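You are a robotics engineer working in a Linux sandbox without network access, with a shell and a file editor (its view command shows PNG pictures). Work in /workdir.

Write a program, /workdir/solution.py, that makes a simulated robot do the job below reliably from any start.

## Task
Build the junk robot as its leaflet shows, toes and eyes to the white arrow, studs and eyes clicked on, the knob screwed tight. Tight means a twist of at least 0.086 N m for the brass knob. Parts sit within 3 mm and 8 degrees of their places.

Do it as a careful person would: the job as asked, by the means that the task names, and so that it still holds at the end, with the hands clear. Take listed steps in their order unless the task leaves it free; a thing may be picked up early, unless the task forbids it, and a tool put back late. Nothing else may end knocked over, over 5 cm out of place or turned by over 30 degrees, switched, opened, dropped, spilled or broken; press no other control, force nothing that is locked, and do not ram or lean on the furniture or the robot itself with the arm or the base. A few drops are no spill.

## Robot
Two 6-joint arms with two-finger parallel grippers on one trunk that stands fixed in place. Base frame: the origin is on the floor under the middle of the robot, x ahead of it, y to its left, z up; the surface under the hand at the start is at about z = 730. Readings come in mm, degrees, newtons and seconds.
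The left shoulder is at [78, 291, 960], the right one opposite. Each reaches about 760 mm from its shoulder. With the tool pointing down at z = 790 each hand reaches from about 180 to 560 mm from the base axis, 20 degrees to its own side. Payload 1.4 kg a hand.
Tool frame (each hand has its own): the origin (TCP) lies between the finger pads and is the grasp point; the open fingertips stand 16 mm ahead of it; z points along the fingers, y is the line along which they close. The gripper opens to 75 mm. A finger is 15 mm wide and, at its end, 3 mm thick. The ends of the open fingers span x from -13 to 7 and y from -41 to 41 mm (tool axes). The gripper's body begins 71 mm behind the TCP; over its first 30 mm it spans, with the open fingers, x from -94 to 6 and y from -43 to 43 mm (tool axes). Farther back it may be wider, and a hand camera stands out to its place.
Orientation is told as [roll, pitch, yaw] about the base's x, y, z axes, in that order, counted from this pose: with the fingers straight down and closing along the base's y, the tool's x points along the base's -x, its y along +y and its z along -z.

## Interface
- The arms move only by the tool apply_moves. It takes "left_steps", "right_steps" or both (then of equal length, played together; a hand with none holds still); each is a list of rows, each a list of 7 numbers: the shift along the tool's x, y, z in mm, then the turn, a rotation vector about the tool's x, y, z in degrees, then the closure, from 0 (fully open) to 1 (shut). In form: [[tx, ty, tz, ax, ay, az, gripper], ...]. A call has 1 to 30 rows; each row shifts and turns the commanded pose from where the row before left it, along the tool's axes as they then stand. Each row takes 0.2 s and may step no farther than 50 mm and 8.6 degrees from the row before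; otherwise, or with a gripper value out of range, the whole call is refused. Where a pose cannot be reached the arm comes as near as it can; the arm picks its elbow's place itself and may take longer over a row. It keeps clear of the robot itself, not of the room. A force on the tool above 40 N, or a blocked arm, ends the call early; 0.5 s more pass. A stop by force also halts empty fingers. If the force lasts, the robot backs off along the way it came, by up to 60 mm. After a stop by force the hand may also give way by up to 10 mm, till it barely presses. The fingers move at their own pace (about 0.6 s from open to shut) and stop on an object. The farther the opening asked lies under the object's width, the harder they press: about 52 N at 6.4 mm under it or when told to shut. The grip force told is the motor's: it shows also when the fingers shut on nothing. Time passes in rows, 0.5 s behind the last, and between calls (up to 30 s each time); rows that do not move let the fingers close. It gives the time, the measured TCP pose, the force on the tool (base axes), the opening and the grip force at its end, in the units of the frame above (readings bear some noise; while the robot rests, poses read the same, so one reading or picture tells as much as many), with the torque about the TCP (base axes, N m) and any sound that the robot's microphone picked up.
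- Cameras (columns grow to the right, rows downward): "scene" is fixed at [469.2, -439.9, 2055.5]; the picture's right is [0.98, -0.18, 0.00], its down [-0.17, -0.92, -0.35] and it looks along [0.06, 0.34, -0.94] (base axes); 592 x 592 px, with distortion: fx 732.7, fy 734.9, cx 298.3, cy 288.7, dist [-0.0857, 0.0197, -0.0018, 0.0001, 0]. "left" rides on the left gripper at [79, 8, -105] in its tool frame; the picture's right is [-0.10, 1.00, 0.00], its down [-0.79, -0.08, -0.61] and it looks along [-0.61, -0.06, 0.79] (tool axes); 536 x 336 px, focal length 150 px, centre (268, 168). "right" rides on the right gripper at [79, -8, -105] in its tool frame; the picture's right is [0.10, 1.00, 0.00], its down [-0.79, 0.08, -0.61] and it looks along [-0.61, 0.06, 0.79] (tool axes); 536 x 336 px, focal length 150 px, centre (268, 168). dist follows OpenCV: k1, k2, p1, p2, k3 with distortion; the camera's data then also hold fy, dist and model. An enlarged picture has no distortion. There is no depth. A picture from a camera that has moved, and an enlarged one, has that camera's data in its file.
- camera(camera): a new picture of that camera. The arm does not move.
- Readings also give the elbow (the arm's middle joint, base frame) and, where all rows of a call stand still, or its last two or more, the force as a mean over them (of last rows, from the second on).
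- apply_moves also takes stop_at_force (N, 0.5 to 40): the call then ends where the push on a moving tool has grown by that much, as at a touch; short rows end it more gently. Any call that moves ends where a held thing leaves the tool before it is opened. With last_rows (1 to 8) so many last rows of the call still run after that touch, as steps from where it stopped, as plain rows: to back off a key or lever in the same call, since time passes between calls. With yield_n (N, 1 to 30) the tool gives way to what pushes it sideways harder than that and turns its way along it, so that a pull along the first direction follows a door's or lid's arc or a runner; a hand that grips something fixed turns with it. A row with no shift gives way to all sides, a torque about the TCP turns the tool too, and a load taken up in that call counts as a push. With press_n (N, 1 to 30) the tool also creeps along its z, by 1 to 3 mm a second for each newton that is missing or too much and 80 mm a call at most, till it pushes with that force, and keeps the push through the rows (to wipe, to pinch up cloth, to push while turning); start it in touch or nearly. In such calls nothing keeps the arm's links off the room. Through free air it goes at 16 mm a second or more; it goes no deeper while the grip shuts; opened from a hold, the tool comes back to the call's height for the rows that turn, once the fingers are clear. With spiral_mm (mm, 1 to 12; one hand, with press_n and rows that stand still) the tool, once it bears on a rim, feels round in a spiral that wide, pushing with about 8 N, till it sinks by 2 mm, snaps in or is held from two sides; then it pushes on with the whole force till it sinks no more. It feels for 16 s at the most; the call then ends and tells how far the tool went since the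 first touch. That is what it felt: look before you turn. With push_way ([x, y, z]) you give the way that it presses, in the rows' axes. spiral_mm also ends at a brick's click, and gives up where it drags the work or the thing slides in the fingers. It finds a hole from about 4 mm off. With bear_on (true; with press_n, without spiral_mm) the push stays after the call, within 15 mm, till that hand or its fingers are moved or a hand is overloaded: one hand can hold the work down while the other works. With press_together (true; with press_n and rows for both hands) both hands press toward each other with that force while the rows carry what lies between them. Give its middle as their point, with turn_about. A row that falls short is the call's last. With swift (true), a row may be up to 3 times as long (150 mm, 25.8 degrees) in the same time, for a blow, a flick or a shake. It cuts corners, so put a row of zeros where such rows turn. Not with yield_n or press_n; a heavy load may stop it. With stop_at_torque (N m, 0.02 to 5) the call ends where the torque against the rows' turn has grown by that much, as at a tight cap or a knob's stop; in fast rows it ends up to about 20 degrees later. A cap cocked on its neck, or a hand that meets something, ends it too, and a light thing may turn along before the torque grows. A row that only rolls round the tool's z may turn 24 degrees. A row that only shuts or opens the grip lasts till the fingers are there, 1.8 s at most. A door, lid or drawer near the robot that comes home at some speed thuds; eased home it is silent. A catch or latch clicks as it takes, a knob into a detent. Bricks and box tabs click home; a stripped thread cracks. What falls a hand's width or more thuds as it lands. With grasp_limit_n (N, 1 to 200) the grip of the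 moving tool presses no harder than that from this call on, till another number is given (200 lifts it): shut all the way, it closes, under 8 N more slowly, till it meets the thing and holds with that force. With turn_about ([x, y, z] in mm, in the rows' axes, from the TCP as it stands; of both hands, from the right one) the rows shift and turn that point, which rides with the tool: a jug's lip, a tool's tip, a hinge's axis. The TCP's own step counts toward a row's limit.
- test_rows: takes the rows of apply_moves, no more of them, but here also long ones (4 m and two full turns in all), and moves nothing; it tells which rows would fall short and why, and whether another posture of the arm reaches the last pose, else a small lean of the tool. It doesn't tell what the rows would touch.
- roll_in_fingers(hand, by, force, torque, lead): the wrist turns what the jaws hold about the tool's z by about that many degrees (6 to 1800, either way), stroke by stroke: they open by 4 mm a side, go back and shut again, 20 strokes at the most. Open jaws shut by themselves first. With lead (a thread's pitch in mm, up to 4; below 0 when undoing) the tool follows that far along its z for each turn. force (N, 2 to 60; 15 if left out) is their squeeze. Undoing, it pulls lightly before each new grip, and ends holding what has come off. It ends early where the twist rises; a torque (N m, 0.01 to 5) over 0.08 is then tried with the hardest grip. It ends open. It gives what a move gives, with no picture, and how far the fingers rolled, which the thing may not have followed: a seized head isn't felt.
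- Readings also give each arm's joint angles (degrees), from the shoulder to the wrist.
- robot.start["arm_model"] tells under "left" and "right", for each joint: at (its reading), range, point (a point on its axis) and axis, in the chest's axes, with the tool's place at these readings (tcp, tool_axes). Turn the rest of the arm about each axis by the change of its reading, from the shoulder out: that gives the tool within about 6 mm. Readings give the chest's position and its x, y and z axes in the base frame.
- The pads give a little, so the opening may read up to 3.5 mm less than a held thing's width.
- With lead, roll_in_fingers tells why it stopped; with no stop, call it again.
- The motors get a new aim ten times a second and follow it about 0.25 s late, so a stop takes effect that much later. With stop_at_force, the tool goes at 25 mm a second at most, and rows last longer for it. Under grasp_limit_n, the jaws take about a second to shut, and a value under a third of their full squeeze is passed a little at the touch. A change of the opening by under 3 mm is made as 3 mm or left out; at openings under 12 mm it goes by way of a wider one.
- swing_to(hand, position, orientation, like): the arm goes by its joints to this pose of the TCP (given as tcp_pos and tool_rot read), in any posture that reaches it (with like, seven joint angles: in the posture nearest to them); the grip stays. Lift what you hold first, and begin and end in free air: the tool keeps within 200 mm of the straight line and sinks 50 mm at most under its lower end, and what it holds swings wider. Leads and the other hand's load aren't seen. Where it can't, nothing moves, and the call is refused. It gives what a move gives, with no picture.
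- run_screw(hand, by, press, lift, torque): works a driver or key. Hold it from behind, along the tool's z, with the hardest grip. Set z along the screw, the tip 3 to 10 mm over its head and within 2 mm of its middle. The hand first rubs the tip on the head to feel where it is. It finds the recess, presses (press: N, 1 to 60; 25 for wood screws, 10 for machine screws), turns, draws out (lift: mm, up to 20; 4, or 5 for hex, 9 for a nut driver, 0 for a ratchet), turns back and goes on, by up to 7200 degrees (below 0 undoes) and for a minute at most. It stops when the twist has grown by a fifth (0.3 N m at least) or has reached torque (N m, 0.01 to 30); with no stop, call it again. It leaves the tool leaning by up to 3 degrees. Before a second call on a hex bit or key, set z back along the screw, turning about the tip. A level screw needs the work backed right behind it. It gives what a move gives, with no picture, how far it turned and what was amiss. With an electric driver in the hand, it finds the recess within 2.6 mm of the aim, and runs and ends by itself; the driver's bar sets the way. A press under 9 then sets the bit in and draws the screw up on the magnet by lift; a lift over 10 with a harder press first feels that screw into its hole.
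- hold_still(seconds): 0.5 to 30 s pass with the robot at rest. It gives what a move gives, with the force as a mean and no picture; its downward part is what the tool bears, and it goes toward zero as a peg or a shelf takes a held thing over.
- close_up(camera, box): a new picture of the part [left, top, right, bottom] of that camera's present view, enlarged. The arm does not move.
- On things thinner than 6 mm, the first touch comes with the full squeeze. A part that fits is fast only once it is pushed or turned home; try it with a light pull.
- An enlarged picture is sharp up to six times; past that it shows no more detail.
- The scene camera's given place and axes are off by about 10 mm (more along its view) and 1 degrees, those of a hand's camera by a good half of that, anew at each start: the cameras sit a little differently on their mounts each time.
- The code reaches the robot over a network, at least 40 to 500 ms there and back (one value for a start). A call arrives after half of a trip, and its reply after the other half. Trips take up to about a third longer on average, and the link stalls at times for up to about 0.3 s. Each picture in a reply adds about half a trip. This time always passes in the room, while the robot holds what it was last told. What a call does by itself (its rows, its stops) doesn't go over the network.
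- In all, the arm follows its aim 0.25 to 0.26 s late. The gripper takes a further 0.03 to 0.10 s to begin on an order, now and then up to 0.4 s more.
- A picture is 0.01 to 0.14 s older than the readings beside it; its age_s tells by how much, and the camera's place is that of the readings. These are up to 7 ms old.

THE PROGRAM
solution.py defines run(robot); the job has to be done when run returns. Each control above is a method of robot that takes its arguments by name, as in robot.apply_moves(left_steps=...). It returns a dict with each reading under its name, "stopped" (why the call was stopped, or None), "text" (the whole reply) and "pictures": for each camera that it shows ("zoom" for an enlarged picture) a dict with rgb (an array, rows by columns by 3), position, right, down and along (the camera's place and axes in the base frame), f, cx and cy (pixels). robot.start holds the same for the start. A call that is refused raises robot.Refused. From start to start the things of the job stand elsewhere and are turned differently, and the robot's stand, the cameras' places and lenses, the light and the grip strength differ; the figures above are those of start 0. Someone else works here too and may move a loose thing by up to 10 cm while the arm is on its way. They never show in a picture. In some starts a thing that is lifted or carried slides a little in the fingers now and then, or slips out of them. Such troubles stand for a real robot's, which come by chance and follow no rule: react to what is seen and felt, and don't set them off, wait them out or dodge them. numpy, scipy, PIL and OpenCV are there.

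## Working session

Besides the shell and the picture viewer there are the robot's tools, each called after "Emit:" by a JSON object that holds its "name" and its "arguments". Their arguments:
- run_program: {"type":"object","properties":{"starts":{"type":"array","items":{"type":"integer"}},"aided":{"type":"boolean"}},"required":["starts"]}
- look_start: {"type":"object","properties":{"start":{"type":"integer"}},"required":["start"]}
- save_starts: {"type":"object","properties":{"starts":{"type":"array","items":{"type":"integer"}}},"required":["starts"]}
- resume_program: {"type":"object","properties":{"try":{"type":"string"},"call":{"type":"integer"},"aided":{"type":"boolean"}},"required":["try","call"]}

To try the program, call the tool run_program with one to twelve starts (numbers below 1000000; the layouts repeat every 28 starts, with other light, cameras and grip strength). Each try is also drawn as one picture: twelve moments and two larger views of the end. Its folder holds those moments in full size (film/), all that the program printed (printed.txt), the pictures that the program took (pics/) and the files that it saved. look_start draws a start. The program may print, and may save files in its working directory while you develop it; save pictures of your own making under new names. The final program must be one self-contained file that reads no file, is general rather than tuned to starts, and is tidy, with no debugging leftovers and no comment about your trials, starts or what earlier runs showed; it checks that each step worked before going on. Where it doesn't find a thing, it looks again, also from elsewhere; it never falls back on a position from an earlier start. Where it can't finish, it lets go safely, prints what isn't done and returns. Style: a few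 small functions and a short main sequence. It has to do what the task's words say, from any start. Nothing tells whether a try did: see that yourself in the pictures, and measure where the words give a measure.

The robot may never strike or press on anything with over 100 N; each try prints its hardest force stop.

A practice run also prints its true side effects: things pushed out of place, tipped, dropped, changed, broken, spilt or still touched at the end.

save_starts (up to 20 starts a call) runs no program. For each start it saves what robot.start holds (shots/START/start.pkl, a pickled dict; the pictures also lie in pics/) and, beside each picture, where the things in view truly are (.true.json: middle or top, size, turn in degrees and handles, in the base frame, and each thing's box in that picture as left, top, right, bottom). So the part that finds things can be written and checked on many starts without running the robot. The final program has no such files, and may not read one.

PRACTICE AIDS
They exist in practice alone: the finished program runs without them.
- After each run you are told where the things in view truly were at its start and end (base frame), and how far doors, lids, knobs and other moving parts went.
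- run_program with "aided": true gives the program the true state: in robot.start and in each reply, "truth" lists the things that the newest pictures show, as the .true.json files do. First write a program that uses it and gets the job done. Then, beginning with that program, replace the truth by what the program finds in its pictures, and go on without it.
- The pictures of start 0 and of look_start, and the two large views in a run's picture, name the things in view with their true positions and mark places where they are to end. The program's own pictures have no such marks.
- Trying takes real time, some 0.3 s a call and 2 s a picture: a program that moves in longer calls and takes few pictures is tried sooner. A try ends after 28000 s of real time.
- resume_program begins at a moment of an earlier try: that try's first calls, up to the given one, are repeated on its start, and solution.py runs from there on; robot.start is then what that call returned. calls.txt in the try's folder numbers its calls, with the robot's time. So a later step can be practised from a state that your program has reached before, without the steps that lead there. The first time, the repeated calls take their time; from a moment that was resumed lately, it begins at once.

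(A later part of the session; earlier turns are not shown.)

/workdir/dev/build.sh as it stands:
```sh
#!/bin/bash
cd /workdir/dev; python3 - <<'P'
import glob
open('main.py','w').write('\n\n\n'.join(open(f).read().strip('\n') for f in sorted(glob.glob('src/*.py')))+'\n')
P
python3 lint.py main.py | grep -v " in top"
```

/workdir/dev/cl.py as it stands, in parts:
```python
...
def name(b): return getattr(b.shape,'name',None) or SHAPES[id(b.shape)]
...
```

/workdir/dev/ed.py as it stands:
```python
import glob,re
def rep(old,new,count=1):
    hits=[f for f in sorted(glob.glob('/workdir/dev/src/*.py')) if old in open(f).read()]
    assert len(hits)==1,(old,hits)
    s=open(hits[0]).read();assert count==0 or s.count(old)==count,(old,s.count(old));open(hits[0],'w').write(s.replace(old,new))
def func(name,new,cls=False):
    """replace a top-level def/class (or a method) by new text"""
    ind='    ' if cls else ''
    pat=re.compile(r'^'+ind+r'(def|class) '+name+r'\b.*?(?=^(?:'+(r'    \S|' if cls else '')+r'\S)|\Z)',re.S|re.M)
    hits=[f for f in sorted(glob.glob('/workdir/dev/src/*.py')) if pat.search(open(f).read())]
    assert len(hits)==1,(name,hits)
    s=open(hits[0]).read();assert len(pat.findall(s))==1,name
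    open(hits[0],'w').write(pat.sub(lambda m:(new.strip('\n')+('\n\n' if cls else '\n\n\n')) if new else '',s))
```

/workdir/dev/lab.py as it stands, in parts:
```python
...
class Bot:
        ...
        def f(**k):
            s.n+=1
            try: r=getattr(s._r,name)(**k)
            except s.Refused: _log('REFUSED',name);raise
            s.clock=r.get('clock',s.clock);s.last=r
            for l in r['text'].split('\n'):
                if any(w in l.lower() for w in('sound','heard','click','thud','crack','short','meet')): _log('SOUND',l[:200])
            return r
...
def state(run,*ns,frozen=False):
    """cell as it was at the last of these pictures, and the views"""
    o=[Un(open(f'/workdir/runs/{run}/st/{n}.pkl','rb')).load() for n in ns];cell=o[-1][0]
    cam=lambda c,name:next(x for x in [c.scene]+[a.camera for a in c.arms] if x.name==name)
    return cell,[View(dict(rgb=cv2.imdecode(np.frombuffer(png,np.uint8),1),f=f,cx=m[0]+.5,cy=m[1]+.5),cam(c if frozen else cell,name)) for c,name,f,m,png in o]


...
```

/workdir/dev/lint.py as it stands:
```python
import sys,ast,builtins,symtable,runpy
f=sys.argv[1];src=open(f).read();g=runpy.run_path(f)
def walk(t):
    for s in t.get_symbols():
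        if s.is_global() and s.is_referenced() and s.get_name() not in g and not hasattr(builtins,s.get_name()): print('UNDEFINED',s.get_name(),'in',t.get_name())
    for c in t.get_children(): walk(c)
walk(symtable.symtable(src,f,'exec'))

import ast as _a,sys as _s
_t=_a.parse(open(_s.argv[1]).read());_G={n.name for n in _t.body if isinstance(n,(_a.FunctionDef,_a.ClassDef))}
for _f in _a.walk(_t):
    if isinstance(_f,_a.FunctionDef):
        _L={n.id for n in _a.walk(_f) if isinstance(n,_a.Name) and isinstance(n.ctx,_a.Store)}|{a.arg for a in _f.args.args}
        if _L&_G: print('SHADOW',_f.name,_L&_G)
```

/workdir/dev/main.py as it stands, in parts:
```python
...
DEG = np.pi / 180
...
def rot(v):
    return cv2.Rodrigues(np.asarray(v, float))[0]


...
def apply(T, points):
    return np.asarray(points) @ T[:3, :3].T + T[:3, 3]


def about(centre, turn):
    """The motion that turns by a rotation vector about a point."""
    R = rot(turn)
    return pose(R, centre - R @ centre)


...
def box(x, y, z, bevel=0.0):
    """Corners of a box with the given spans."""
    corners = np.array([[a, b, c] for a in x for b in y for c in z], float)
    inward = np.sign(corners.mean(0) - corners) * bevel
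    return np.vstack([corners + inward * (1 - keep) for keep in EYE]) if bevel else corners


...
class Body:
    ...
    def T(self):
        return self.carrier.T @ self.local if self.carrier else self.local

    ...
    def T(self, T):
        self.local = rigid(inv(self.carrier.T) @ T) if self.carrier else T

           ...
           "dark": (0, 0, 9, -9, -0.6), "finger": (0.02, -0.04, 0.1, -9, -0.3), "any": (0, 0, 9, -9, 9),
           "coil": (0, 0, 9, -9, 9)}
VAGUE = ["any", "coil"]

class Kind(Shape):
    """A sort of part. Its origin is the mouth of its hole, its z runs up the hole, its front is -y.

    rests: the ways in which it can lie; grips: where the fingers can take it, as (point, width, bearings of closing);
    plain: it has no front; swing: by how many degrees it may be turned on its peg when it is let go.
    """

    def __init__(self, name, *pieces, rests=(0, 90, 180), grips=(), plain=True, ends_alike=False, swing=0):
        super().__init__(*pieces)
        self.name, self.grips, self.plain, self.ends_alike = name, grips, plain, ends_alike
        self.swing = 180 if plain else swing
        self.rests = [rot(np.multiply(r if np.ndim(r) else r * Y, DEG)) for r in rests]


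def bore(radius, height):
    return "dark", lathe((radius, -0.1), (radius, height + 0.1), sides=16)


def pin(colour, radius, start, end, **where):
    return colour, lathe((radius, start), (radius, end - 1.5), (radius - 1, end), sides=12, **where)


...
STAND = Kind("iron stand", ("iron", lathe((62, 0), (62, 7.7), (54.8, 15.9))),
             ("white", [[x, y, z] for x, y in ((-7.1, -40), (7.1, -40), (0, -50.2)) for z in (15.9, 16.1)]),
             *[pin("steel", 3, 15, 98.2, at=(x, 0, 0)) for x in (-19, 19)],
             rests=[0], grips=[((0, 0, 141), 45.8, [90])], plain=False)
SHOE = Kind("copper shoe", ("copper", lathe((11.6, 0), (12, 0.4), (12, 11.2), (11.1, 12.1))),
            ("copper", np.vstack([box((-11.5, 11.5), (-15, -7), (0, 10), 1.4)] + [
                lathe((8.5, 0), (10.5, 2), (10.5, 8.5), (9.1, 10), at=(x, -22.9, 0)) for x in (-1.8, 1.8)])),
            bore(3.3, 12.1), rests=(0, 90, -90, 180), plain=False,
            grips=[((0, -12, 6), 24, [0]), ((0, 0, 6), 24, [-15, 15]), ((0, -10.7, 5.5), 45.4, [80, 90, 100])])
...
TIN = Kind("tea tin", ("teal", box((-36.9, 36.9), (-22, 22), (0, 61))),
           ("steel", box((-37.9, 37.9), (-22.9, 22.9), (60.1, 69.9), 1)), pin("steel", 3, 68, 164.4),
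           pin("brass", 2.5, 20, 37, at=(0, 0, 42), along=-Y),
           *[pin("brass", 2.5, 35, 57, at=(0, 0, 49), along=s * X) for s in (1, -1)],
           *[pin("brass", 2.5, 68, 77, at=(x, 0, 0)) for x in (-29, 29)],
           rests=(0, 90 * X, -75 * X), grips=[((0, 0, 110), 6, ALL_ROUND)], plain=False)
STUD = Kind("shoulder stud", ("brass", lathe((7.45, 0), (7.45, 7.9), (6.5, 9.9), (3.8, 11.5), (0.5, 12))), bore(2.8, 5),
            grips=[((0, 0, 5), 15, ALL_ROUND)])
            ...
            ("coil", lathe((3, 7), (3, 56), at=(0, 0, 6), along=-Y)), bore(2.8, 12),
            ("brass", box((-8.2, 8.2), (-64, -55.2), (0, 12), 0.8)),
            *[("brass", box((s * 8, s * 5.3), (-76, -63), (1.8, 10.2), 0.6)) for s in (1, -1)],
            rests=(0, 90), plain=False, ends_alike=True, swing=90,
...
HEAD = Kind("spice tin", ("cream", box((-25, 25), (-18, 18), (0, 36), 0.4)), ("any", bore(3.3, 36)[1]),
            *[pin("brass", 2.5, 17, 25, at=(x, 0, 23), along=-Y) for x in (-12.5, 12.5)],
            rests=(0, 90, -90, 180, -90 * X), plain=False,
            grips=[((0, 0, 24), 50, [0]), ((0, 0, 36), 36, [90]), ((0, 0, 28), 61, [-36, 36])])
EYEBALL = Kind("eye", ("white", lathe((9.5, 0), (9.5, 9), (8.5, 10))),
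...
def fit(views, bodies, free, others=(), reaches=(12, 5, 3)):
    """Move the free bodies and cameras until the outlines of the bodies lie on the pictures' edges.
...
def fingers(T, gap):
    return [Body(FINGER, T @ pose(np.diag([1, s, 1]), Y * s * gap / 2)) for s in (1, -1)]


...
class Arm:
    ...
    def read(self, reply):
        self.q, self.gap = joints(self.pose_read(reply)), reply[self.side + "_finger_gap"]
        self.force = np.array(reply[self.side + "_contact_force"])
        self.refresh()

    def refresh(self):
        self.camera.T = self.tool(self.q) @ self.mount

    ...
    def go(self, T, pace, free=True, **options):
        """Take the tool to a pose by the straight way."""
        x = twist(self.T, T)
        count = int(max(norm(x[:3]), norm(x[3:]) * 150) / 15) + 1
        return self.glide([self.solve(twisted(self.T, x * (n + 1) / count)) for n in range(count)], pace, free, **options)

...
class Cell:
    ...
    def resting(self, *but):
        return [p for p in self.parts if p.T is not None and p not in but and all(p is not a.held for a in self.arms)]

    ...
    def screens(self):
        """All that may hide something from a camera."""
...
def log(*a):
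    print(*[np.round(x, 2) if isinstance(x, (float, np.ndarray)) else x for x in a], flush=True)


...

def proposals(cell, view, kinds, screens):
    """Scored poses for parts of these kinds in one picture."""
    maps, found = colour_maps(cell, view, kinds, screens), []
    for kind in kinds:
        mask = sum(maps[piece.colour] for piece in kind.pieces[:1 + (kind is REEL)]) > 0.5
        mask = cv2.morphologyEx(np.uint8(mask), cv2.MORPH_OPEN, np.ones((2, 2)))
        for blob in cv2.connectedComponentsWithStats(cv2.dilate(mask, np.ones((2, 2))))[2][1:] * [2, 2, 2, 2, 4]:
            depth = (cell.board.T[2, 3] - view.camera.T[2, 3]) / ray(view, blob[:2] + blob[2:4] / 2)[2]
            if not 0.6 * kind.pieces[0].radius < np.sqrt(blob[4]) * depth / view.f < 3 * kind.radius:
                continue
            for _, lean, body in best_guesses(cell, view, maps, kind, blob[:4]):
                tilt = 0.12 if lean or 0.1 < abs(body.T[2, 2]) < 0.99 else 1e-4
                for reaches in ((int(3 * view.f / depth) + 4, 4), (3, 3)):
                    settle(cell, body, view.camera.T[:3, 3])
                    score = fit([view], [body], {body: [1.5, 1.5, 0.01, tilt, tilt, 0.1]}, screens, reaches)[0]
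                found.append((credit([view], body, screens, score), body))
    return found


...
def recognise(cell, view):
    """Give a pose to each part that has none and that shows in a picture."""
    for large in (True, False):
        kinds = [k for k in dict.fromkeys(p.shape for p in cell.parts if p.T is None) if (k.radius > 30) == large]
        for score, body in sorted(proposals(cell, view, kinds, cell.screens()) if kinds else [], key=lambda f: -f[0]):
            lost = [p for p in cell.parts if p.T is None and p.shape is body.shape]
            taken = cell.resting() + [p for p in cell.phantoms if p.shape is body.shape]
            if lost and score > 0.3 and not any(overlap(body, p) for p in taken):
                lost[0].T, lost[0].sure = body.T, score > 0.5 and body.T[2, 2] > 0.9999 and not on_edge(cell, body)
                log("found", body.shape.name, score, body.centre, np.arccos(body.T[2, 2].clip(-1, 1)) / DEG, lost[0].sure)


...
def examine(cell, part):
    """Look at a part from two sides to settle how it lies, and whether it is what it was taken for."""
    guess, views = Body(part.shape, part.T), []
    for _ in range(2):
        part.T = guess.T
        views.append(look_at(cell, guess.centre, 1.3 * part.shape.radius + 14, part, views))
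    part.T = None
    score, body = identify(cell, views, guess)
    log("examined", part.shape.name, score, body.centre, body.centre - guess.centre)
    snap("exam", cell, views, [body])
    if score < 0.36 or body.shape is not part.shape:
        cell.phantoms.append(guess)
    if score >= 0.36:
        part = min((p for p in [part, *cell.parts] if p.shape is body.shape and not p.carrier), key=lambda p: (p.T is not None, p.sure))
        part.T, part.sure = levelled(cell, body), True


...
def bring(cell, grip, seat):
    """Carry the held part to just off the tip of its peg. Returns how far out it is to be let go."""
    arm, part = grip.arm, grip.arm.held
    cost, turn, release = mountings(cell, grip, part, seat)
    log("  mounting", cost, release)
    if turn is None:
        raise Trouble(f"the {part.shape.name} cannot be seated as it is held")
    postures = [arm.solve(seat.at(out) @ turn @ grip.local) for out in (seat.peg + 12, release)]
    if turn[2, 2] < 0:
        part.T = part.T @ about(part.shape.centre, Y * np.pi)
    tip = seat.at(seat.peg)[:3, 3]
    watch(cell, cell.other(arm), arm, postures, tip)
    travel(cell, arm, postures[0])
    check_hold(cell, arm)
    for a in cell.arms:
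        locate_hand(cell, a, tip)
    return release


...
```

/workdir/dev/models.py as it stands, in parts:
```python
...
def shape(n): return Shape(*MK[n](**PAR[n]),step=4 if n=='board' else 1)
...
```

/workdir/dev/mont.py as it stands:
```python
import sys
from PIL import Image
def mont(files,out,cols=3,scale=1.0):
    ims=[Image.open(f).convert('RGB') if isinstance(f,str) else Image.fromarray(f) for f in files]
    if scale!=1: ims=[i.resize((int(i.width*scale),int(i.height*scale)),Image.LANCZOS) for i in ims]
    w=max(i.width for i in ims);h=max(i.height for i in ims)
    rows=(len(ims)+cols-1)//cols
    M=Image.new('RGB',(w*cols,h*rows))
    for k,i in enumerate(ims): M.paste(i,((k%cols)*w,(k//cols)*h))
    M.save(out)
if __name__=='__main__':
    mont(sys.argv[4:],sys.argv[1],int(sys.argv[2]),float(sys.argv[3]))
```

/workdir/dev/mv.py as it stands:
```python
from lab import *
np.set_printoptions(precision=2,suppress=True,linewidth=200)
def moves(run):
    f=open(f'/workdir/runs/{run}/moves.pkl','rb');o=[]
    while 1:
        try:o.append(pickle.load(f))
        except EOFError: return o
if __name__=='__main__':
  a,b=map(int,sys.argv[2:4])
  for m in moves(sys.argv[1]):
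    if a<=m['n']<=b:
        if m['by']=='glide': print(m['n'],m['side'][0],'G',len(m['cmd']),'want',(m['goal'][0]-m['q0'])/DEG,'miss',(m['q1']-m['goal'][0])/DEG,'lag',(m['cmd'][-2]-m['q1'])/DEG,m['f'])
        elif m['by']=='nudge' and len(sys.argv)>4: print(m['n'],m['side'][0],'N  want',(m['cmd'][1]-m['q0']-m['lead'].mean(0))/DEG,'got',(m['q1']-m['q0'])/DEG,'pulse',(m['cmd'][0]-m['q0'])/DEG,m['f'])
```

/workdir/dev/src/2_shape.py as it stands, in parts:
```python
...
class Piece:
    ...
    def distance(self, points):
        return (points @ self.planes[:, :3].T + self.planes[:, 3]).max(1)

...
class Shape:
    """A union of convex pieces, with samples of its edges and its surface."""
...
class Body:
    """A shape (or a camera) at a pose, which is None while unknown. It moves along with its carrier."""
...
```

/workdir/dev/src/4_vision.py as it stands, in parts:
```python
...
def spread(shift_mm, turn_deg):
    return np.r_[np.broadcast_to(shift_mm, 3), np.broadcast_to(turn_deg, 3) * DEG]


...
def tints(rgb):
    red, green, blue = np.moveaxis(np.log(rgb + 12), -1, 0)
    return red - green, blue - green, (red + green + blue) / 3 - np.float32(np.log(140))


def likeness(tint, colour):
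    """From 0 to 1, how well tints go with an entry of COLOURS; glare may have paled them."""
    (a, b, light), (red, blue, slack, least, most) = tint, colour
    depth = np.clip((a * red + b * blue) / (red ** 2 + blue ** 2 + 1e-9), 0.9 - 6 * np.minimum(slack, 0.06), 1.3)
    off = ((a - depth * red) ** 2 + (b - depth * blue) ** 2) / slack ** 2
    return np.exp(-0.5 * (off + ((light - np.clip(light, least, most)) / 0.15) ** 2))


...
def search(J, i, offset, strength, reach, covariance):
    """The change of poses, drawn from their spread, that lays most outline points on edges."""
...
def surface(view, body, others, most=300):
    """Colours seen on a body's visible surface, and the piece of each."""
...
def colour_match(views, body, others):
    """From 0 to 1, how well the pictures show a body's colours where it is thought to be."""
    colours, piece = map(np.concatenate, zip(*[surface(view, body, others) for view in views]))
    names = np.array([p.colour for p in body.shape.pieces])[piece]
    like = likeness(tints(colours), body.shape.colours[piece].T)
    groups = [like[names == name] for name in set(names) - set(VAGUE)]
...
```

View /tmp/m.png

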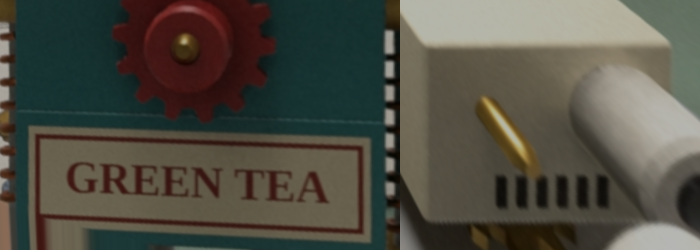

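```bash
cd /workdir/dev; cat > e_.py <<'E'
from ed import *
rep('''("brass", box((-8.2, 8.2), (-64, -55.2), (0, 12), 0.8)),
            *[("brass", box((s * 8, s * 5.3), (-76, -63), (1.8, 10.2), 0.6)) for s in (1, -1)],''','''("brass", box((-8.7, 8.7), (-64.4, -55.4), (0.1, 11.9), 0.8)),
            *[("brass", box((s * 8.7, s * 4.3), (-75.7, -63.4), (2.2, 9.8), 0.6)) for s in (1, -1)],''')
rep('''           *[pin("brass", 2.5, 68, 77, at=(x, 0, 0)) for x in (-29, 29)],
''','''           *[pin("brass", 2.5, 68, 77, at=(x, 0, 0)) for x in (-29, 29)],
           ("label", box((-33.7, 33.7), (-22.1, -21), (1.8, 22.6))),
''')
rep('''(-12.5, 12.5)],
            rests=(0, 90, -90, 180, -90 * X)''','''(-12.5, 12.5)],
            *[("dark", box((x - 1, x + 1), (-18.1, -17), (3.6, 9.6))) for x in range(-10, 11, 4)],
            rests=(0, 90, -90, 180, -90 * X)''')
rep('''"coil": (0, 0, 9, -9, 9)}''','''"label": (0.09, -0.19, 0.07, -1.2, 0.7), "coil": (0, 0, 9, -9, 9)}''')
E
python3 e_.py; ./build.sh; cat > t_flip.py <<'E'
from lab import *
import re
for kind,idx in ((TIN,[6]),(HEAD,[13]),(SHOE,[0,1])):
  for s in (0,1,2,3,4,5,8,9):
    run=f'029_start{s}';L=open(f'/workdir/runs/{run}/log.txt').read();o=[]
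    for i in idx:
        n=int(re.search(r'==== seat %d .*?#(\d+) +work'%i,L,re.S)[1]);cell,views=state(run,n-1,n);part=next(a.held for a in cell.arms if a.held)
        scr=[b for b in cell.screens() if b is not part]
        for v in views: fit([v],[part],{v.camera:spread(1,.2)},scr,(20,6,3))
        for ax in (0*X,X,Y,Z) if kind is HEAD else (0*X,Z if kind is TIN else Y):
            b=Body(kind,part.T@about(kind.pieces[0].centre,ax*np.pi));e=fit(views,[b],{b:spread(.7,1)},scr,(8,4,3))[0]
            o.append(f'{e:.2f}/{colour_match(views,b,scr):.2f}')
    print(kind.name[:5],s,*o,end=' | ')
  print()
E
python3 t_flip.py
```

```text
tea t 0 0.63/0.72 0.66/0.66 | tea t 1 0.53/0.78 0.45/0.58 | tea t 2 0.64/0.84 0.70/0.78 | tea t 3 0.65/0.81 0.67/0.73 | tea t 4 0.64/0.72 0.63/0.83 | tea t 5 0.70/0.81 0.70/0.77 | tea t 8 0.65/0.84 0.63/0.81 | tea t 9 0.64/0.82 0.70/0.78 | 
spice 0 0.63/0.79 0.60/0.65 0.38/0.55 0.60/0.65 | spice 1 0.61/0.71 0.59/0.54 0.36/0.53 0.59/0.52 | spice 2 0.62/0.76 0.52/0.60 0.44/0.56 0.52/0.62 | spice 3 0.66/0.88 0.56/0.75 0.47/0.67 0.56/0.75 | spice 4 0.61/0.65 0.59/0.52 0.38/0.48 0.59/0.54 | spice 5 0.60/0.85 0.53/0.71 0.47/0.63 0.54/0.73 | spice 8 0.67/0.78 0.51/0.57 0.46/0.52 0.51/0.57 | spice 9 0.60/0.80 0.53/0.65 0.47/0.59 0.53/0.66 | 
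coppe 0 0.60/0.78 0.34/0.75 0.61/0.70 0.39/0.66 | coppe 1 0.62/0.82 0.45/0.80 0.53/0.74 0.48/0.74 | coppe 2 0.63/0.86 0.48/0.87 0.46/0.66 0.48/0.64 | coppe 3 0.54/0.84 0.44/0.82 0.57/0.79 0.33/0.73 | coppe 4 0.61/0.75 0.46/0.75 0.59/0.79 0.46/0.79 | coppe 5 0.55/0.86 0.44/0.84 0.57/0.78 0.52/0.78 | coppe 8 0.58/0.74 0.42/0.69 0.60/0.73 0.49/0.76 | coppe 9 0.56/0.85 0.41/0.82 0.60/0.82 0.48/0.82 | 
```

```bash
cd /workdir/dev; cat > e_.py <<'E'
from ed import *
func('Kind','''
class Kind(Shape):
    """A sort of part. Its origin is the mouth of its hole, its z runs up the hole, its front is -y.

    rests: the ways in which it can lie; grips: where the fingers can take it, as (point, width, bearings of closing);
    plain: it has no front; marks: the small pieces that alone tell its front from its back;
    swing: by how many degrees it may be turned on its peg when it is let go.
    """

    def __init__(self, name, *pieces, marks=(), rests=(0, 90, 180), grips=(), plain=True, ends_alike=False, swing=0):
        super().__init__(*pieces, *marks)
        self.name, self.grips, self.plain, self.ends_alike = name, grips, plain, ends_alike
        self.marks, self.swing = marks and Shape(*marks), 180 if plain else swing
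        self.rests = [rot(np.multiply(r if np.ndim(r) else r * Y, DEG)) for r in rests]

    def flipped(self, T, axis):
        return T @ about(self.pieces[0].centre, axis * np.pi)
''')
rep('''             ("white", [[x, y, z] for x, y in ((-7.1, -40), (7.1, -40), (0, -50.2)) for z in (15.9, 16.1)]),
             *[pin("steel", 3, 15, 98.2, at=(x, 0, 0)) for x in (-19, 19)],
''','''             *[pin("steel", 3, 15, 98.2, at=(x, 0, 0)) for x in (-19, 19)],
             marks=[("white", [[x, y, z] for x, y in ((-7.1, -40), (7.1, -40), (0, -50.2)) for z in (15.9, 16.1)])],
''')
rep('''           pin("brass", 2.5, 20, 37, at=(0, 0, 42), along=-Y),
''','')
rep('''           ("label", box((-33.7, 33.7), (-22.1, -21), (1.8, 22.6))),
''','''           ("label", box((-33.7, 33.7), (-22.1, 22.1), (1.8, 22.6))),
           marks=[pin("brass", 2.5, 20, 37, at=(0, 0, 42), along=-Y)],
''')
rep('''            *[pin("brass", 2.5, 17, 25, at=(x, 0, 23), along=-Y) for x in (-12.5, 12.5)],
            *[("dark", box((x - 1, x + 1), (-18.1, -17), (3.6, 9.6))) for x in range(-10, 11, 4)],
''','''            marks=[pin("brass", 2.5, 17, 25, at=(x, 0, 23), along=-Y) for x in (-12.5, 12.5)]
            + [("dark", box((x - 1, x + 1), (-18.1, -17), (3.6, 9.6))) for x in range(-10, 11, 4)],
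''')
rep('''part.T = part.T @ about(part.shape.centre, Y * np.pi)''','''part.T = part.shape.flipped(part.T, Y)''')
rep('''def proposals(cell''','''def right_way_round(views, body, screens):
    """A body's pose, or that pose turned by half a turn if its marks clearly show there instead."""
    def evidence(T):
        marks, others = Body(kind.marks, T), [Body(kind, T)] + [b for b in screens if b is not body]
        colours, piece = map(np.concatenate, zip(*[surface(view, marks, others) for view in views]))
        return (likeness(tints(colours), kind.marks.colours[piece].T) - 0.35).sum()

    kind = body.shape
    poses = [kind.flipped(body.T, axis) for axis in [0 * X, Z] + [X, Y] * (kind is HEAD)]
    scores = [evidence(T) + 5 * (T is poses[0]) for T in poses] if kind.marks else [0]
    log("  marks", np.array(scores)) if kind.marks else 0
    return poses[np.argmax(scores)]


def proposals(cell''')
rep('''                lost[0].T, lost[0].sure = body.T, score''','''                body.T = right_way_round([view], body, cell.screens())
                lost[0].T, lost[0].sure = body.T, score''')
rep('''        part = min((p for p in [part, *cell.parts]''','''        body.T = right_way_round(views, body, cell.resting())
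        part = min((p for p in [part, *cell.parts]''')
E
python3 e_.py; ./build.sh; cat > t_flip.py <<'E'
from lab import *
import re
out=[];main.log=lambda *a:out.append(str(a[1].round().astype(int)))
for kind,i in ((TIN,6),(HEAD,13),(STAND,0)):
  for s in (0,1,2,3,4,5,8,9):
    run=f'029_start{s}';L=open(f'/workdir/runs/{run}/log.txt').read();out.append(f'| s{s}')
    n0=int(re.search(r'#(\d+) found',L)[1]);_,(v,)=state(run,n0);cell,_=state(run,min(int(f[:-4]) for f in os.listdir(f'/workdir/runs/{run}/st') if int(f[:-4])>n0));v.camera=cell.scene
    right_way_round([v],next(p for p in cell.parts if p.shape is kind),cell.resting())
    if i:
        n=int(re.search(r'==== seat %d .*?#(\d+) +work'%i,L,re.S)[1]);cell,views=state(run,n-1,n);part=next(a.held for a in cell.arms if a.held)
        for v in views: fit([v],[part],{v.camera:spread(1,.2)},cell.screens(),(20,6,3))
        right_way_round(views,part,cell.screens())
  print(kind.name,' '.join(' '.join(out).split()));out.clear()
E
python3 t_flip.py
```

```text
tea tin | s0 [5 0] [-3 -6] | s1 [5 0] [ 5 -14] | s2 [5 0] [12 0] | s3 [5 0] [14 0] | s4 [5 0] [-9 0] | s5 [5 0] [ 8 -10] | s8 [5 0] [18 0] | s9 [5 0] [13 0]Traceback (most recent call last):
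  File "/workdir/dev/t_flip.py", line 8, in <module>
    right_way_round([v],next(p for p in cell.parts if p.shape is kind),cell.resting())
    ~~~~~~~~~~~~~~~^^^^^^^^^^^^^^^^^^^^^^^^^^^^^^^^^^^^^^^^^^^^^^^^^^^^^^^^^^^^^^^^^^^
  File "/workdir/dev/main.py", line 1128, in right_way_round
    poses = [kind.flipped(body.T, axis) for axis in [0 * X, Z] + [X, Y] * (kind is HEAD)]
             ~~~~~~~~~~~~^^^^^^^^^^^^^^
  File "/workdir/dev/main.py", line 256, in flipped
    return T @ about(self.pieces[0].centre, axis * np.pi)
           ~~^~~~~~~~~~~~~~~~~~~~~~~~~~~~~~~~~~~~~~~~~~~~
ValueError: matmul: Input operand 0 does not have enough dimensions (has 0, gufunc core with signature (n?,k),(k,m?)->(n?,m?) requires 1)
```

```bash
cd /workdir/dev
cat > t_flip.py <<'E'
from lab import *
import re
out=[];main.log=lambda *a:out.append(str(a[1].round().astype(int)))
for kind,i in ((TIN,6),(HEAD,13),(STAND,0)):
  for s in (0,1,2,3,4,5,8,9):
    run=f'029_start{s}';L=open(f'/workdir/runs/{run}/log.txt').read();out.append(f'| s{s}')
    if i:
        n=int(re.search(r'take %s.*?#(\d+) +sees'%kind.name,L,re.S)[1]);cell,views=state(run,n);part=next(p for p in cell.parts if p.shape is kind)
        fit(views,[part],{part:spread(2,2)},cell.screens(),(20,6,3));right_way_round(views,part,cell.screens())
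        n=int(re.search(r'==== seat %d .*?#(\d+) +work'%i,L,re.S)[1]);cell,views=state(run,n-3,n-2);part=next(a.held for a in cell.arms if a.held)
    else:
        n=int(re.search(r'#(\d+) +work',L,re.S)[1]);cell,views=state(run,n-3,n-2);part=cell.stand
    for v in views: v.camera=copy(v.camera);fit([v],[part],{v.camera:spread(1.5,.3)},cell.screens(),(20,6,3))
    right_way_round(views,part,cell.screens())
  print(kind.name,' '.join(' '.join(out).split()));out.clear()
E
python3 t_flip.py
```

```text
tea tin | s0 [ 5 -14] [-6 -6] | s1 [ 5 -13] [ 5 -14] | s2 [20 -2] [3 0] | s3 [20 0] [14 0] | s4 [-5 0] [-9 -2] | s5 [ 7 -12] [ 5 -10] | s8 [16 -1] [10 0] | s9 [21 0] [10 0]
spice tin | s0 [ 44 0 0 -15] [ 51 -4 -3 -25] | s1 [ 14 -10 -14 -7] [59 -2 -2 -3] | s2 [ 45 0 0 -11] [ 51 -8 -12 -24] | s3 [ 10 -9 -11 -6] [ 38 -9 -10 -16] | s4 [53 0 0 9] [ 57 -2 -1 -24] | s5 [ 12 -13 -16 -4] [ 25 -8 -14 -16] | s8 [49 0 0 6] [ 48 -17 -14 -31] | s9 [ 46 0 0 -22] [ 46 -6 -9 -13]
iron stand | s0 [ 43 -22] | s1 [ 45 -22] | s2 [ 45 -15] | s3 [ 25 -11] | s4 [ 43 -10] | s5 [40 -7] | s8 [ 42 -19] | s9 [ 37 -21]
```

```bash
cd /workdir/dev; cat > /tmp/a.py <<'E'
import sys;sys.path.insert(0,'/workdir/dev')
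from lab import *
import re
for s in (0,2):
    run=f'029_start{s}';L=open(f'/workdir/runs/{run}/log.txt').read()
    n=int(re.search(r'==== seat 6 .*?#(\d+) +work',L,re.S)[1]);cell,views=state(run,n-3,n-2);part=cell.tin
    for v in views:
        v.camera=copy(v.camera);sc=fit([v],[part],{v.camera:spread(1.5,.3)},cell.screens(),(20,6,3))
        c,p=surface(v,Body(TIN.marks,part.T),cell.screens())
        print(s,sc,len(c),np.percentile(tints(c),[20,50,80],axis=1).T.ravel() if len(c) else '')
E
python3 /tmp/a.py; cat t_plan.py why.py
```

```text
0 [0.67] 6 [ 0.13  0.17  0.2  -0.49 -0.43 -0.28 -0.68 -0.64 -0.61]
0 [0.62] 40 [-0.76 -0.57 -0.14 -0.48 -0.36 -0.24 -1.66 -1.41 -1.11]
2 [0.61] 46 [ 0.04  0.11  0.18 -0.51 -0.33 -0.2  -0.8  -0.51 -0.31]
2 [0.68] 37 [-0.52 -0.39 -0.05 -0.53 -0.39 -0.2  -1.66 -1.38 -1.16]
from lab import *
class Fake:
    def __init__(s,k): s.start=pickle.load(open(f'../shots/{k}/start.pkl','rb'))
LOG=[];main.log=lambda *a:LOG.append(a)
def world(k):
  cell=Cell(Fake(k));find_board(cell);v=View(cell.scene.data,cell.scene);v.pixels=cell.scene.pixels;find_easel(cell,v)
  for t in json.load(open(glob.glob(f'../shots/{k}/**/*scene*.true.json',recursive=True)[0]))['things']:
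    p=next(p for p in cell.parts if p.T is None and p.shape.name==t['name'].replace(' cotton',''));R=rot(Z*t['yaw']*DEG);c=np.array(t['centre'])
    if p.shape is not HEAD:
        l=apply(inv(cell.board.T),c);n=(abs(l[:2])-[250,165]).argmax();R=rot(np.cross(Z,cell.board.T[:3,n]*np.sign(l[n]))*t['tilt']*DEG)@R
    p.T=pose(R,c-R@p.shape.centre);settle(cell,p,c+Z*1000)
  for p in cell.parts:
    while p.T is None:
        T=cell.board.T@shift(RANDOM.uniform([-235,-150,0],[235,150,0]))
        if clearance([Body(p.shape,T)],cell.resting())>14 and T[0,3]>195: p.T=T
  for p in cell.parts: p.sure=True
  return cell

def plan(cell,first=0):
  st=cell.stand;t0=time.process_time()
  def turn(cell,w):
    while abs(w)>.05:
        g,t=turning_grip(cell,st,w);st.T=st.T@pose(rot(Z*t));w-=t;print(f'<{g.arm.side[0]}{t/DEG:.0f}>',end='')
  def drag(cell,part,arm,T,pull):
    part.T=shift(.85*pull)@part.T;settle(cell,part,part.centre+Z*1000);print(f'({part.shape.name[-3:]} {arm.side[0]}{norm(pull):.0f})',end='')
  def lift(cell,g,part):
    g.arm.p=part;print(f'[{"" if part.shape is s.kind else part.shape.name[-3:]+" "}{g.arm.side[0]}{angle(g.local[:3,2],-Z)/DEG*np.sign(-g.local[2,0]):.0f}{"" if g.width==part.shape.grips[0][1] else "w%d"%g.width}]',end='')
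  def lay_down(cell,arm,T): arm.p.T=T;arm.p.regrips+=1
  main.turn_stand,main.drag,main.lift,main.lay_down=turn,drag,lift,lay_down
  for s in leaflet(cell)[first:]:
    print(s.kind.name.split()[-1],end='')
    try:
      prepare(cell,s);part=fetch(cell,s).arm.p
      if LOG[-1][1]>1.5: print('%.1f'%LOG[-1][1],end='')
    except Trouble as e: print('FAIL',e,end='');part=cell.loose(s.kind)[0];Pk(open(f'/workdir/tmp/fail{k}.pkl','wb')).dump((0,(cell,s)))
    part.T=s.at();part.attach(s.host);print(end=' ',flush=True)
  print('cpu %.0f'%(time.process_time()-t0))
if __name__=='__main__':
 for k in eval(sys.argv[1]):
  print('start',k,end=': ');plan(world(k))
from t_plan import *
from collections import Counter
def nm(b): return SHAPES.get(id(b.shape))
def worst(A,B): return min(((clearance([a],[b],30),nm(a),nm(b)) for a in A for b in B))
def why(cell,part):
    c=Counter()
    for cost,g in Chances(cell,part.shape,part.T).ranked():
        w=worst(g.arm.bodies(g.arm.solve(part.T@g.local),g.width+12,False),cell.fixed+cell.resting(part));c[(g.arm.side[0],int(g.width))+(w[1:] if w[0]<1 else ('ok',))]+=1
    print(c)
```

```bash
cd /workdir/dev; cat > /tmp/a.py <<'E'
import sys;sys.path.insert(0,'/workdir/dev')
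from mv import *
H=Shape(("finger",FINGER.corners))
for s,n,res in ((0,635,'snap'),(2,741,'blocked'),(3,638,'blocked'),(3,819,'blocked'),(3,896,'snap'),(5,759,'blocked'),(9,649,'blocked'),(0,707,'snap')):
    run=f'029_start{s}';sts=np.array(sorted(int(f[:-4]) for f in os.listdir(f'/workdir/runs/{run}/st')));m=next(m for m in moves(run) if m['n']==n)
    cell,_=state(run,sts[sts<n][-1]);arm=cell.arms[m['side']=='right'];arm.q=m['q1'];arm.gap=14;arm.refresh()
    rod=apply(cell.tin.T,np.c_[np.zeros((30,2)),np.linspace(90,163,30)]);F=fingers(arm.T,14)
    print(s,n,res,'tip',apply(inv(arm.T),rod[-1]).round(),'model',[round(min(p.distance(apply(inv(f.T),rod)).min() for p in FINGER.pieces)-3,1) for f in F],'hull',[round(H.pieces[0].distance(apply(inv(f.T),rod)).min()-3,1) for f in F],
      'tips over lid',round(min(apply(inv(cell.tin.T)@f.T,FINGER.corners)[:,2].min() for f in F)-70,1))
E
python3 /tmp/a.py | sed 's/np.float64//g'; cd ../runs; python3 /workdir/dev/mont.py /tmp/m.png 2 0.8 029_start5/ov/0758_work.jpg 029_start5/ov/0741_hand.jpg
```

```text
0 635 snap tip [-57.  -4. -59.] model [(9.3), (-0.4)] hull [(9.3), (-0.9)] tips over lid 0.3
2 741 blocked tip [-47.  -2. -61.] model [(7.8), (-0.4)] hull [(7.8), (-0.5)] tips over lid 5.5
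3 638 blocked tip [-47.  -3. -61.] model [(8.5), (-0.4)] hull [(8.5), (-0.6)] tips over lid 5.3
3 819 blocked tip [ 30. -20. -70.] model [(23.5), (12.1)] hull [(24.0), (13.0)] tips over lid 2.1
3 896 snap tip [ 25. -32. -69.] model [(34.4), (3.6)] hull [(34.4), (3.7)] tips over lid 0.9
5 759 blocked tip [-49.   1. -61.] model [(3.8), (4.6)] hull [(4.0), (5.0)] tips over lid 4.3
9 649 blocked tip [-51.  -3. -61.] model [(8.6), (-1.0)] hull [(8.6), (-1.4)] tips over lid 2.8
0 707 snap tip [-54.  30. -53.] model [(5.3), (33.2)] hull [(4.6), (33.2)] tips over lid 0.7
```

View /tmp/m.png

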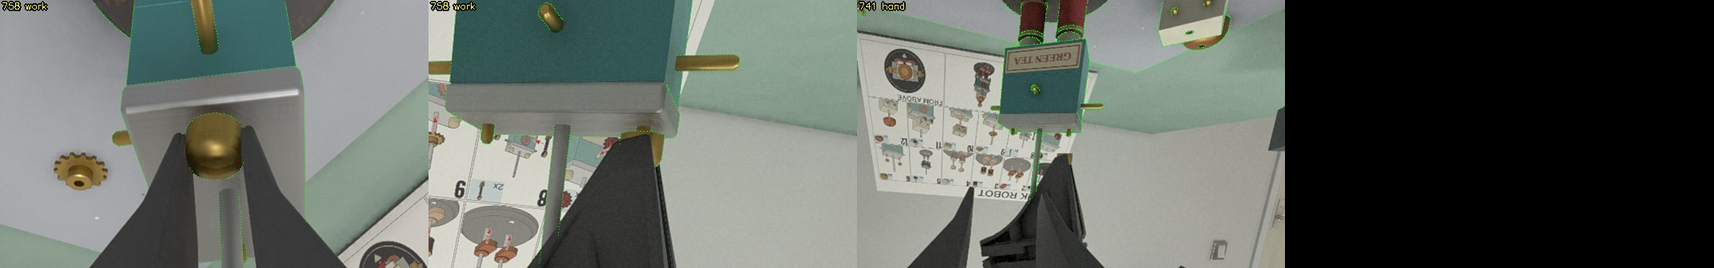

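```bash
cd /workdir; ls; ls dev dev/src; wc -l dev/src/*; cat solution.py; cat dev/lab.py
```

```text
dev
pics
runs
shots
solution.py
start0
tmp
dev:
__pycache__
aid.py
an1.py
an10.py
an2.py
an3.py
an4.py
an5.py
an6.py
an7.py
an8.py
an9.py
build.sh
cl.py
col.py
drift.py
dv.py
e_.py
ed.py
exp1.py
fit0.py
k2.py
kin.py
lab.py
lg.sh
lint.py
main.py
models.py
mont.py
mv.py
plans.sh
plot.py
rough.py
sh_all.py
sh_big.py
sh_finger.py
sh_x.py
show.py
smoke.py
sol_pipeline.py
src
src_029
stat_.py
stiff.py
t1.py
t2.py
t3.py
t4.py
t5.py
t_.py
t_exam.py
t_face.py
t_feas.py
t_find.py
t_flip.py
t_limb.py
t_lm.py
t_plan.py
t_yaw.py
topv.py
twistm.py
why.py

dev/src:
1_geo.py
2_shape.py
3_parts.py
4_vision.py
6_arm.py
7_cell.py
8_find.py
9a_plan.py
9b_skill.py
9c_seat.py
9d_job.py
    97 dev/src/1_geo.py
   128 dev/src/2_shape.py
   113 dev/src/3_parts.py
   179 dev/src/4_vision.py
   265 dev/src/6_arm.py
   232 dev/src/7_cell.py
   250 dev/src/8_find.py
   351 dev/src/9a_plan.py
   277 dev/src/9b_skill.py
   259 dev/src/9c_seat.py
    54 dev/src/9d_job.py
  2205 total
import sys; sys.path.insert(0,'/workdir/dev')
import lab
def run(robot): lab.whole(robot)
"""dev harness: call counting, checkpoints, overlays"""
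from dv import *
import traceback,io
cv2.setNumThreads(1)
SHAPES={id(v):k for k,v in vars(main).items() if isinstance(v,Shape)}
class Bot:
    def __init__(s,robot): s._r=robot;s.n=0;s.start=robot.start;s.Refused=robot.Refused;s.clock=0;s.last=None
    def __getattr__(s,name):
        def f(**k):
            s.n+=1
            try: r=getattr(s._r,name)(**k)
            except s.Refused: _log('REFUSED',name);raise
            s.clock=r.get('clock',s.clock);s.last=r
            for l in r['text'].split('\n'):
                if any(w in l.lower() for w in('sound','heard','click','thud','crack','short','meet')): _log('SOUND',l[:200])
            return r
        return f
BOT=None;OUT=None
class Pk(pickle.Pickler):
    def persistent_id(s,o): return 'bot' if isinstance(o,Bot) else SHAPES.get(id(o)) if isinstance(o,Shape) else None
class Un(pickle.Unpickler):
    def persistent_load(s,k): return BOT if k=='bot' else getattr(main,k)
def ckpt(*o):
    Pk(open(f'ck{BOT.n}.pkl','wb')).dump((BOT.n,o));_log(f'== ckpt clock {BOT.clock:.0f} cpu {time.process_time():.0f} real {time.time()-T0:.0f}')
def load(path):
    n,o=Un(open(path,'rb')).load()
    if BOT: BOT.n=n
    return o
def begin(robot):
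    global BOT,T0;BOT=Bot(robot);T0=time.time();os.makedirs('ov',exist_ok=True);os.makedirs('st',exist_ok=True);return BOT
def _snap(tag,cell,views,bodies):
    Image.fromarray(np.hstack([label(draw(v,bodies,cell.screens())[:336],f'{BOT.n} {tag}') for v in views])).save(f'ov/{BOT.n:04}_{tag}.jpg',quality=88)
def _log(*a): print(f'#{BOT.n if BOT else 0}',*[np.round(x,2) if isinstance(x,(float,np.floating,np.ndarray)) else x for x in a],flush=True,file=OUT)
main.snap=snap=_snap;main.log=log=_log
def pack(v): return dict(rgb=v.rgb,f=v.f,cx=v.middle[0]+.5,cy=v.middle[1]+.5,T=v.camera.T.copy(),cam=v.camera.name,gain=v.camera.gain.copy())

_play,_glide=Arm.play,Arm.glide
def _rec(x): pickle.dump(x,open('moves.pkl','ab'))
def play(s,commands,**o):
    q,t=s.q,s.told;r=_play(s,commands,**o)
    _rec(dict(n=BOT.n,side=s.side,q0=q,told=t,cmd=np.array(commands),q1=s.q,f=s.force,m=r[s.side+'_moment'],held=s.held and s.held.shape.name,o=o,by=sys._getframe(1).f_code.co_name,goal=getattr(s,'_goal',None),lead=s.lead.copy(),stopped=r['stopped']));s._goal=None
    return r
def glide(s,way,*a,**o):
    s._goal=(way[-1],a,o);return _glide(s,way,*a,**o)
Arm.play,Arm.glide=play,glide
def resume(robot,path):
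    global CELL;begin(robot);cell,seats=load('/workdir/runs/'+path);CELL=cell
    return cell,seats

_zoom=Camera.zoom;CELL=None
_init=Cell.__init__
def init(s,r):
    global CELL;_init(s,r);CELL=s
Cell.__init__=init
class Pk2(Pk):
    def persistent_id(s,o): return 'Z' if isinstance(o,np.ndarray) and o.size>50000 else Pk.persistent_id(s,o)
def zoom(s,*a):
    v=_zoom(s,*a)
    if CELL and os.path.isdir('st'):
        Pk2(open(f'st/{BOT.n}.pkl','wb')).dump((CELL,s.name,v.f,v.middle,cv2.imencode('.png',v.rgb)[1].tobytes()))
    return v
Camera.zoom=zoom
def state(run,*ns,frozen=False):
    """cell as it was at the last of these pictures, and the views"""
    o=[Un(open(f'/workdir/runs/{run}/st/{n}.pkl','rb')).load() for n in ns];cell=o[-1][0]
    cam=lambda c,name:next(x for x in [c.scene]+[a.camera for a in c.arms] if x.name==name)
    return cell,[View(dict(rgb=cv2.imdecode(np.frombuffer(png,np.uint8),1),f=f,cx=m[0]+.5,cy=m[1]+.5),cam(c if frozen else cell,name)) for c,name,f,m,png in o]


def whole(robot,path=None,which=None):
    """the whole job with checkpoints; the long log goes to log.txt"""
    global OUT;import resource
    OUT=open('log.txt','w');notes=[]
    def say(*a): _log('!!',*a);notes.append(f'#{BOT.n} '+' '.join(map(str,a)).replace('Trying again: ','')[:70])
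    main.print=say;done=0
    try:
        if path: cell,seats=resume(robot,path)
        else: cell=Cell(begin(robot));seats=leaflet(cell);get_ready(cell);ckpt(cell,seats)
        steps=[s for s in seats if not s.part or s.kind is KNOB]+[s for s in seats if s.kind in (COG,LIMB,HEAD)]
        for s in steps if which is None else [seats[i] for i in which]:
            _log('==== seat',seats.index(s),s.kind.name)
            try: persist(cell,mount,s);done+=1
            except Trouble:
                say('GAVE UP',s.kind.name)
                if s.kind not in (STUD,COG,LIMB,EYEBALL) or seats[-1].part: break
            ckpt(cell,seats)
        persist(cell,park)
    except Exception: traceback.print_exc(file=OUT);OUT.flush();notes.append(traceback.format_exc(limit=-1)[-300:])
    print('; '.join(notes)[-900:]);print(f'done {done} cpu {time.process_time():.0f} real {time.time()-T0:.0f} MB {resource.getrusage(0).ru_maxrss//1024}')
```

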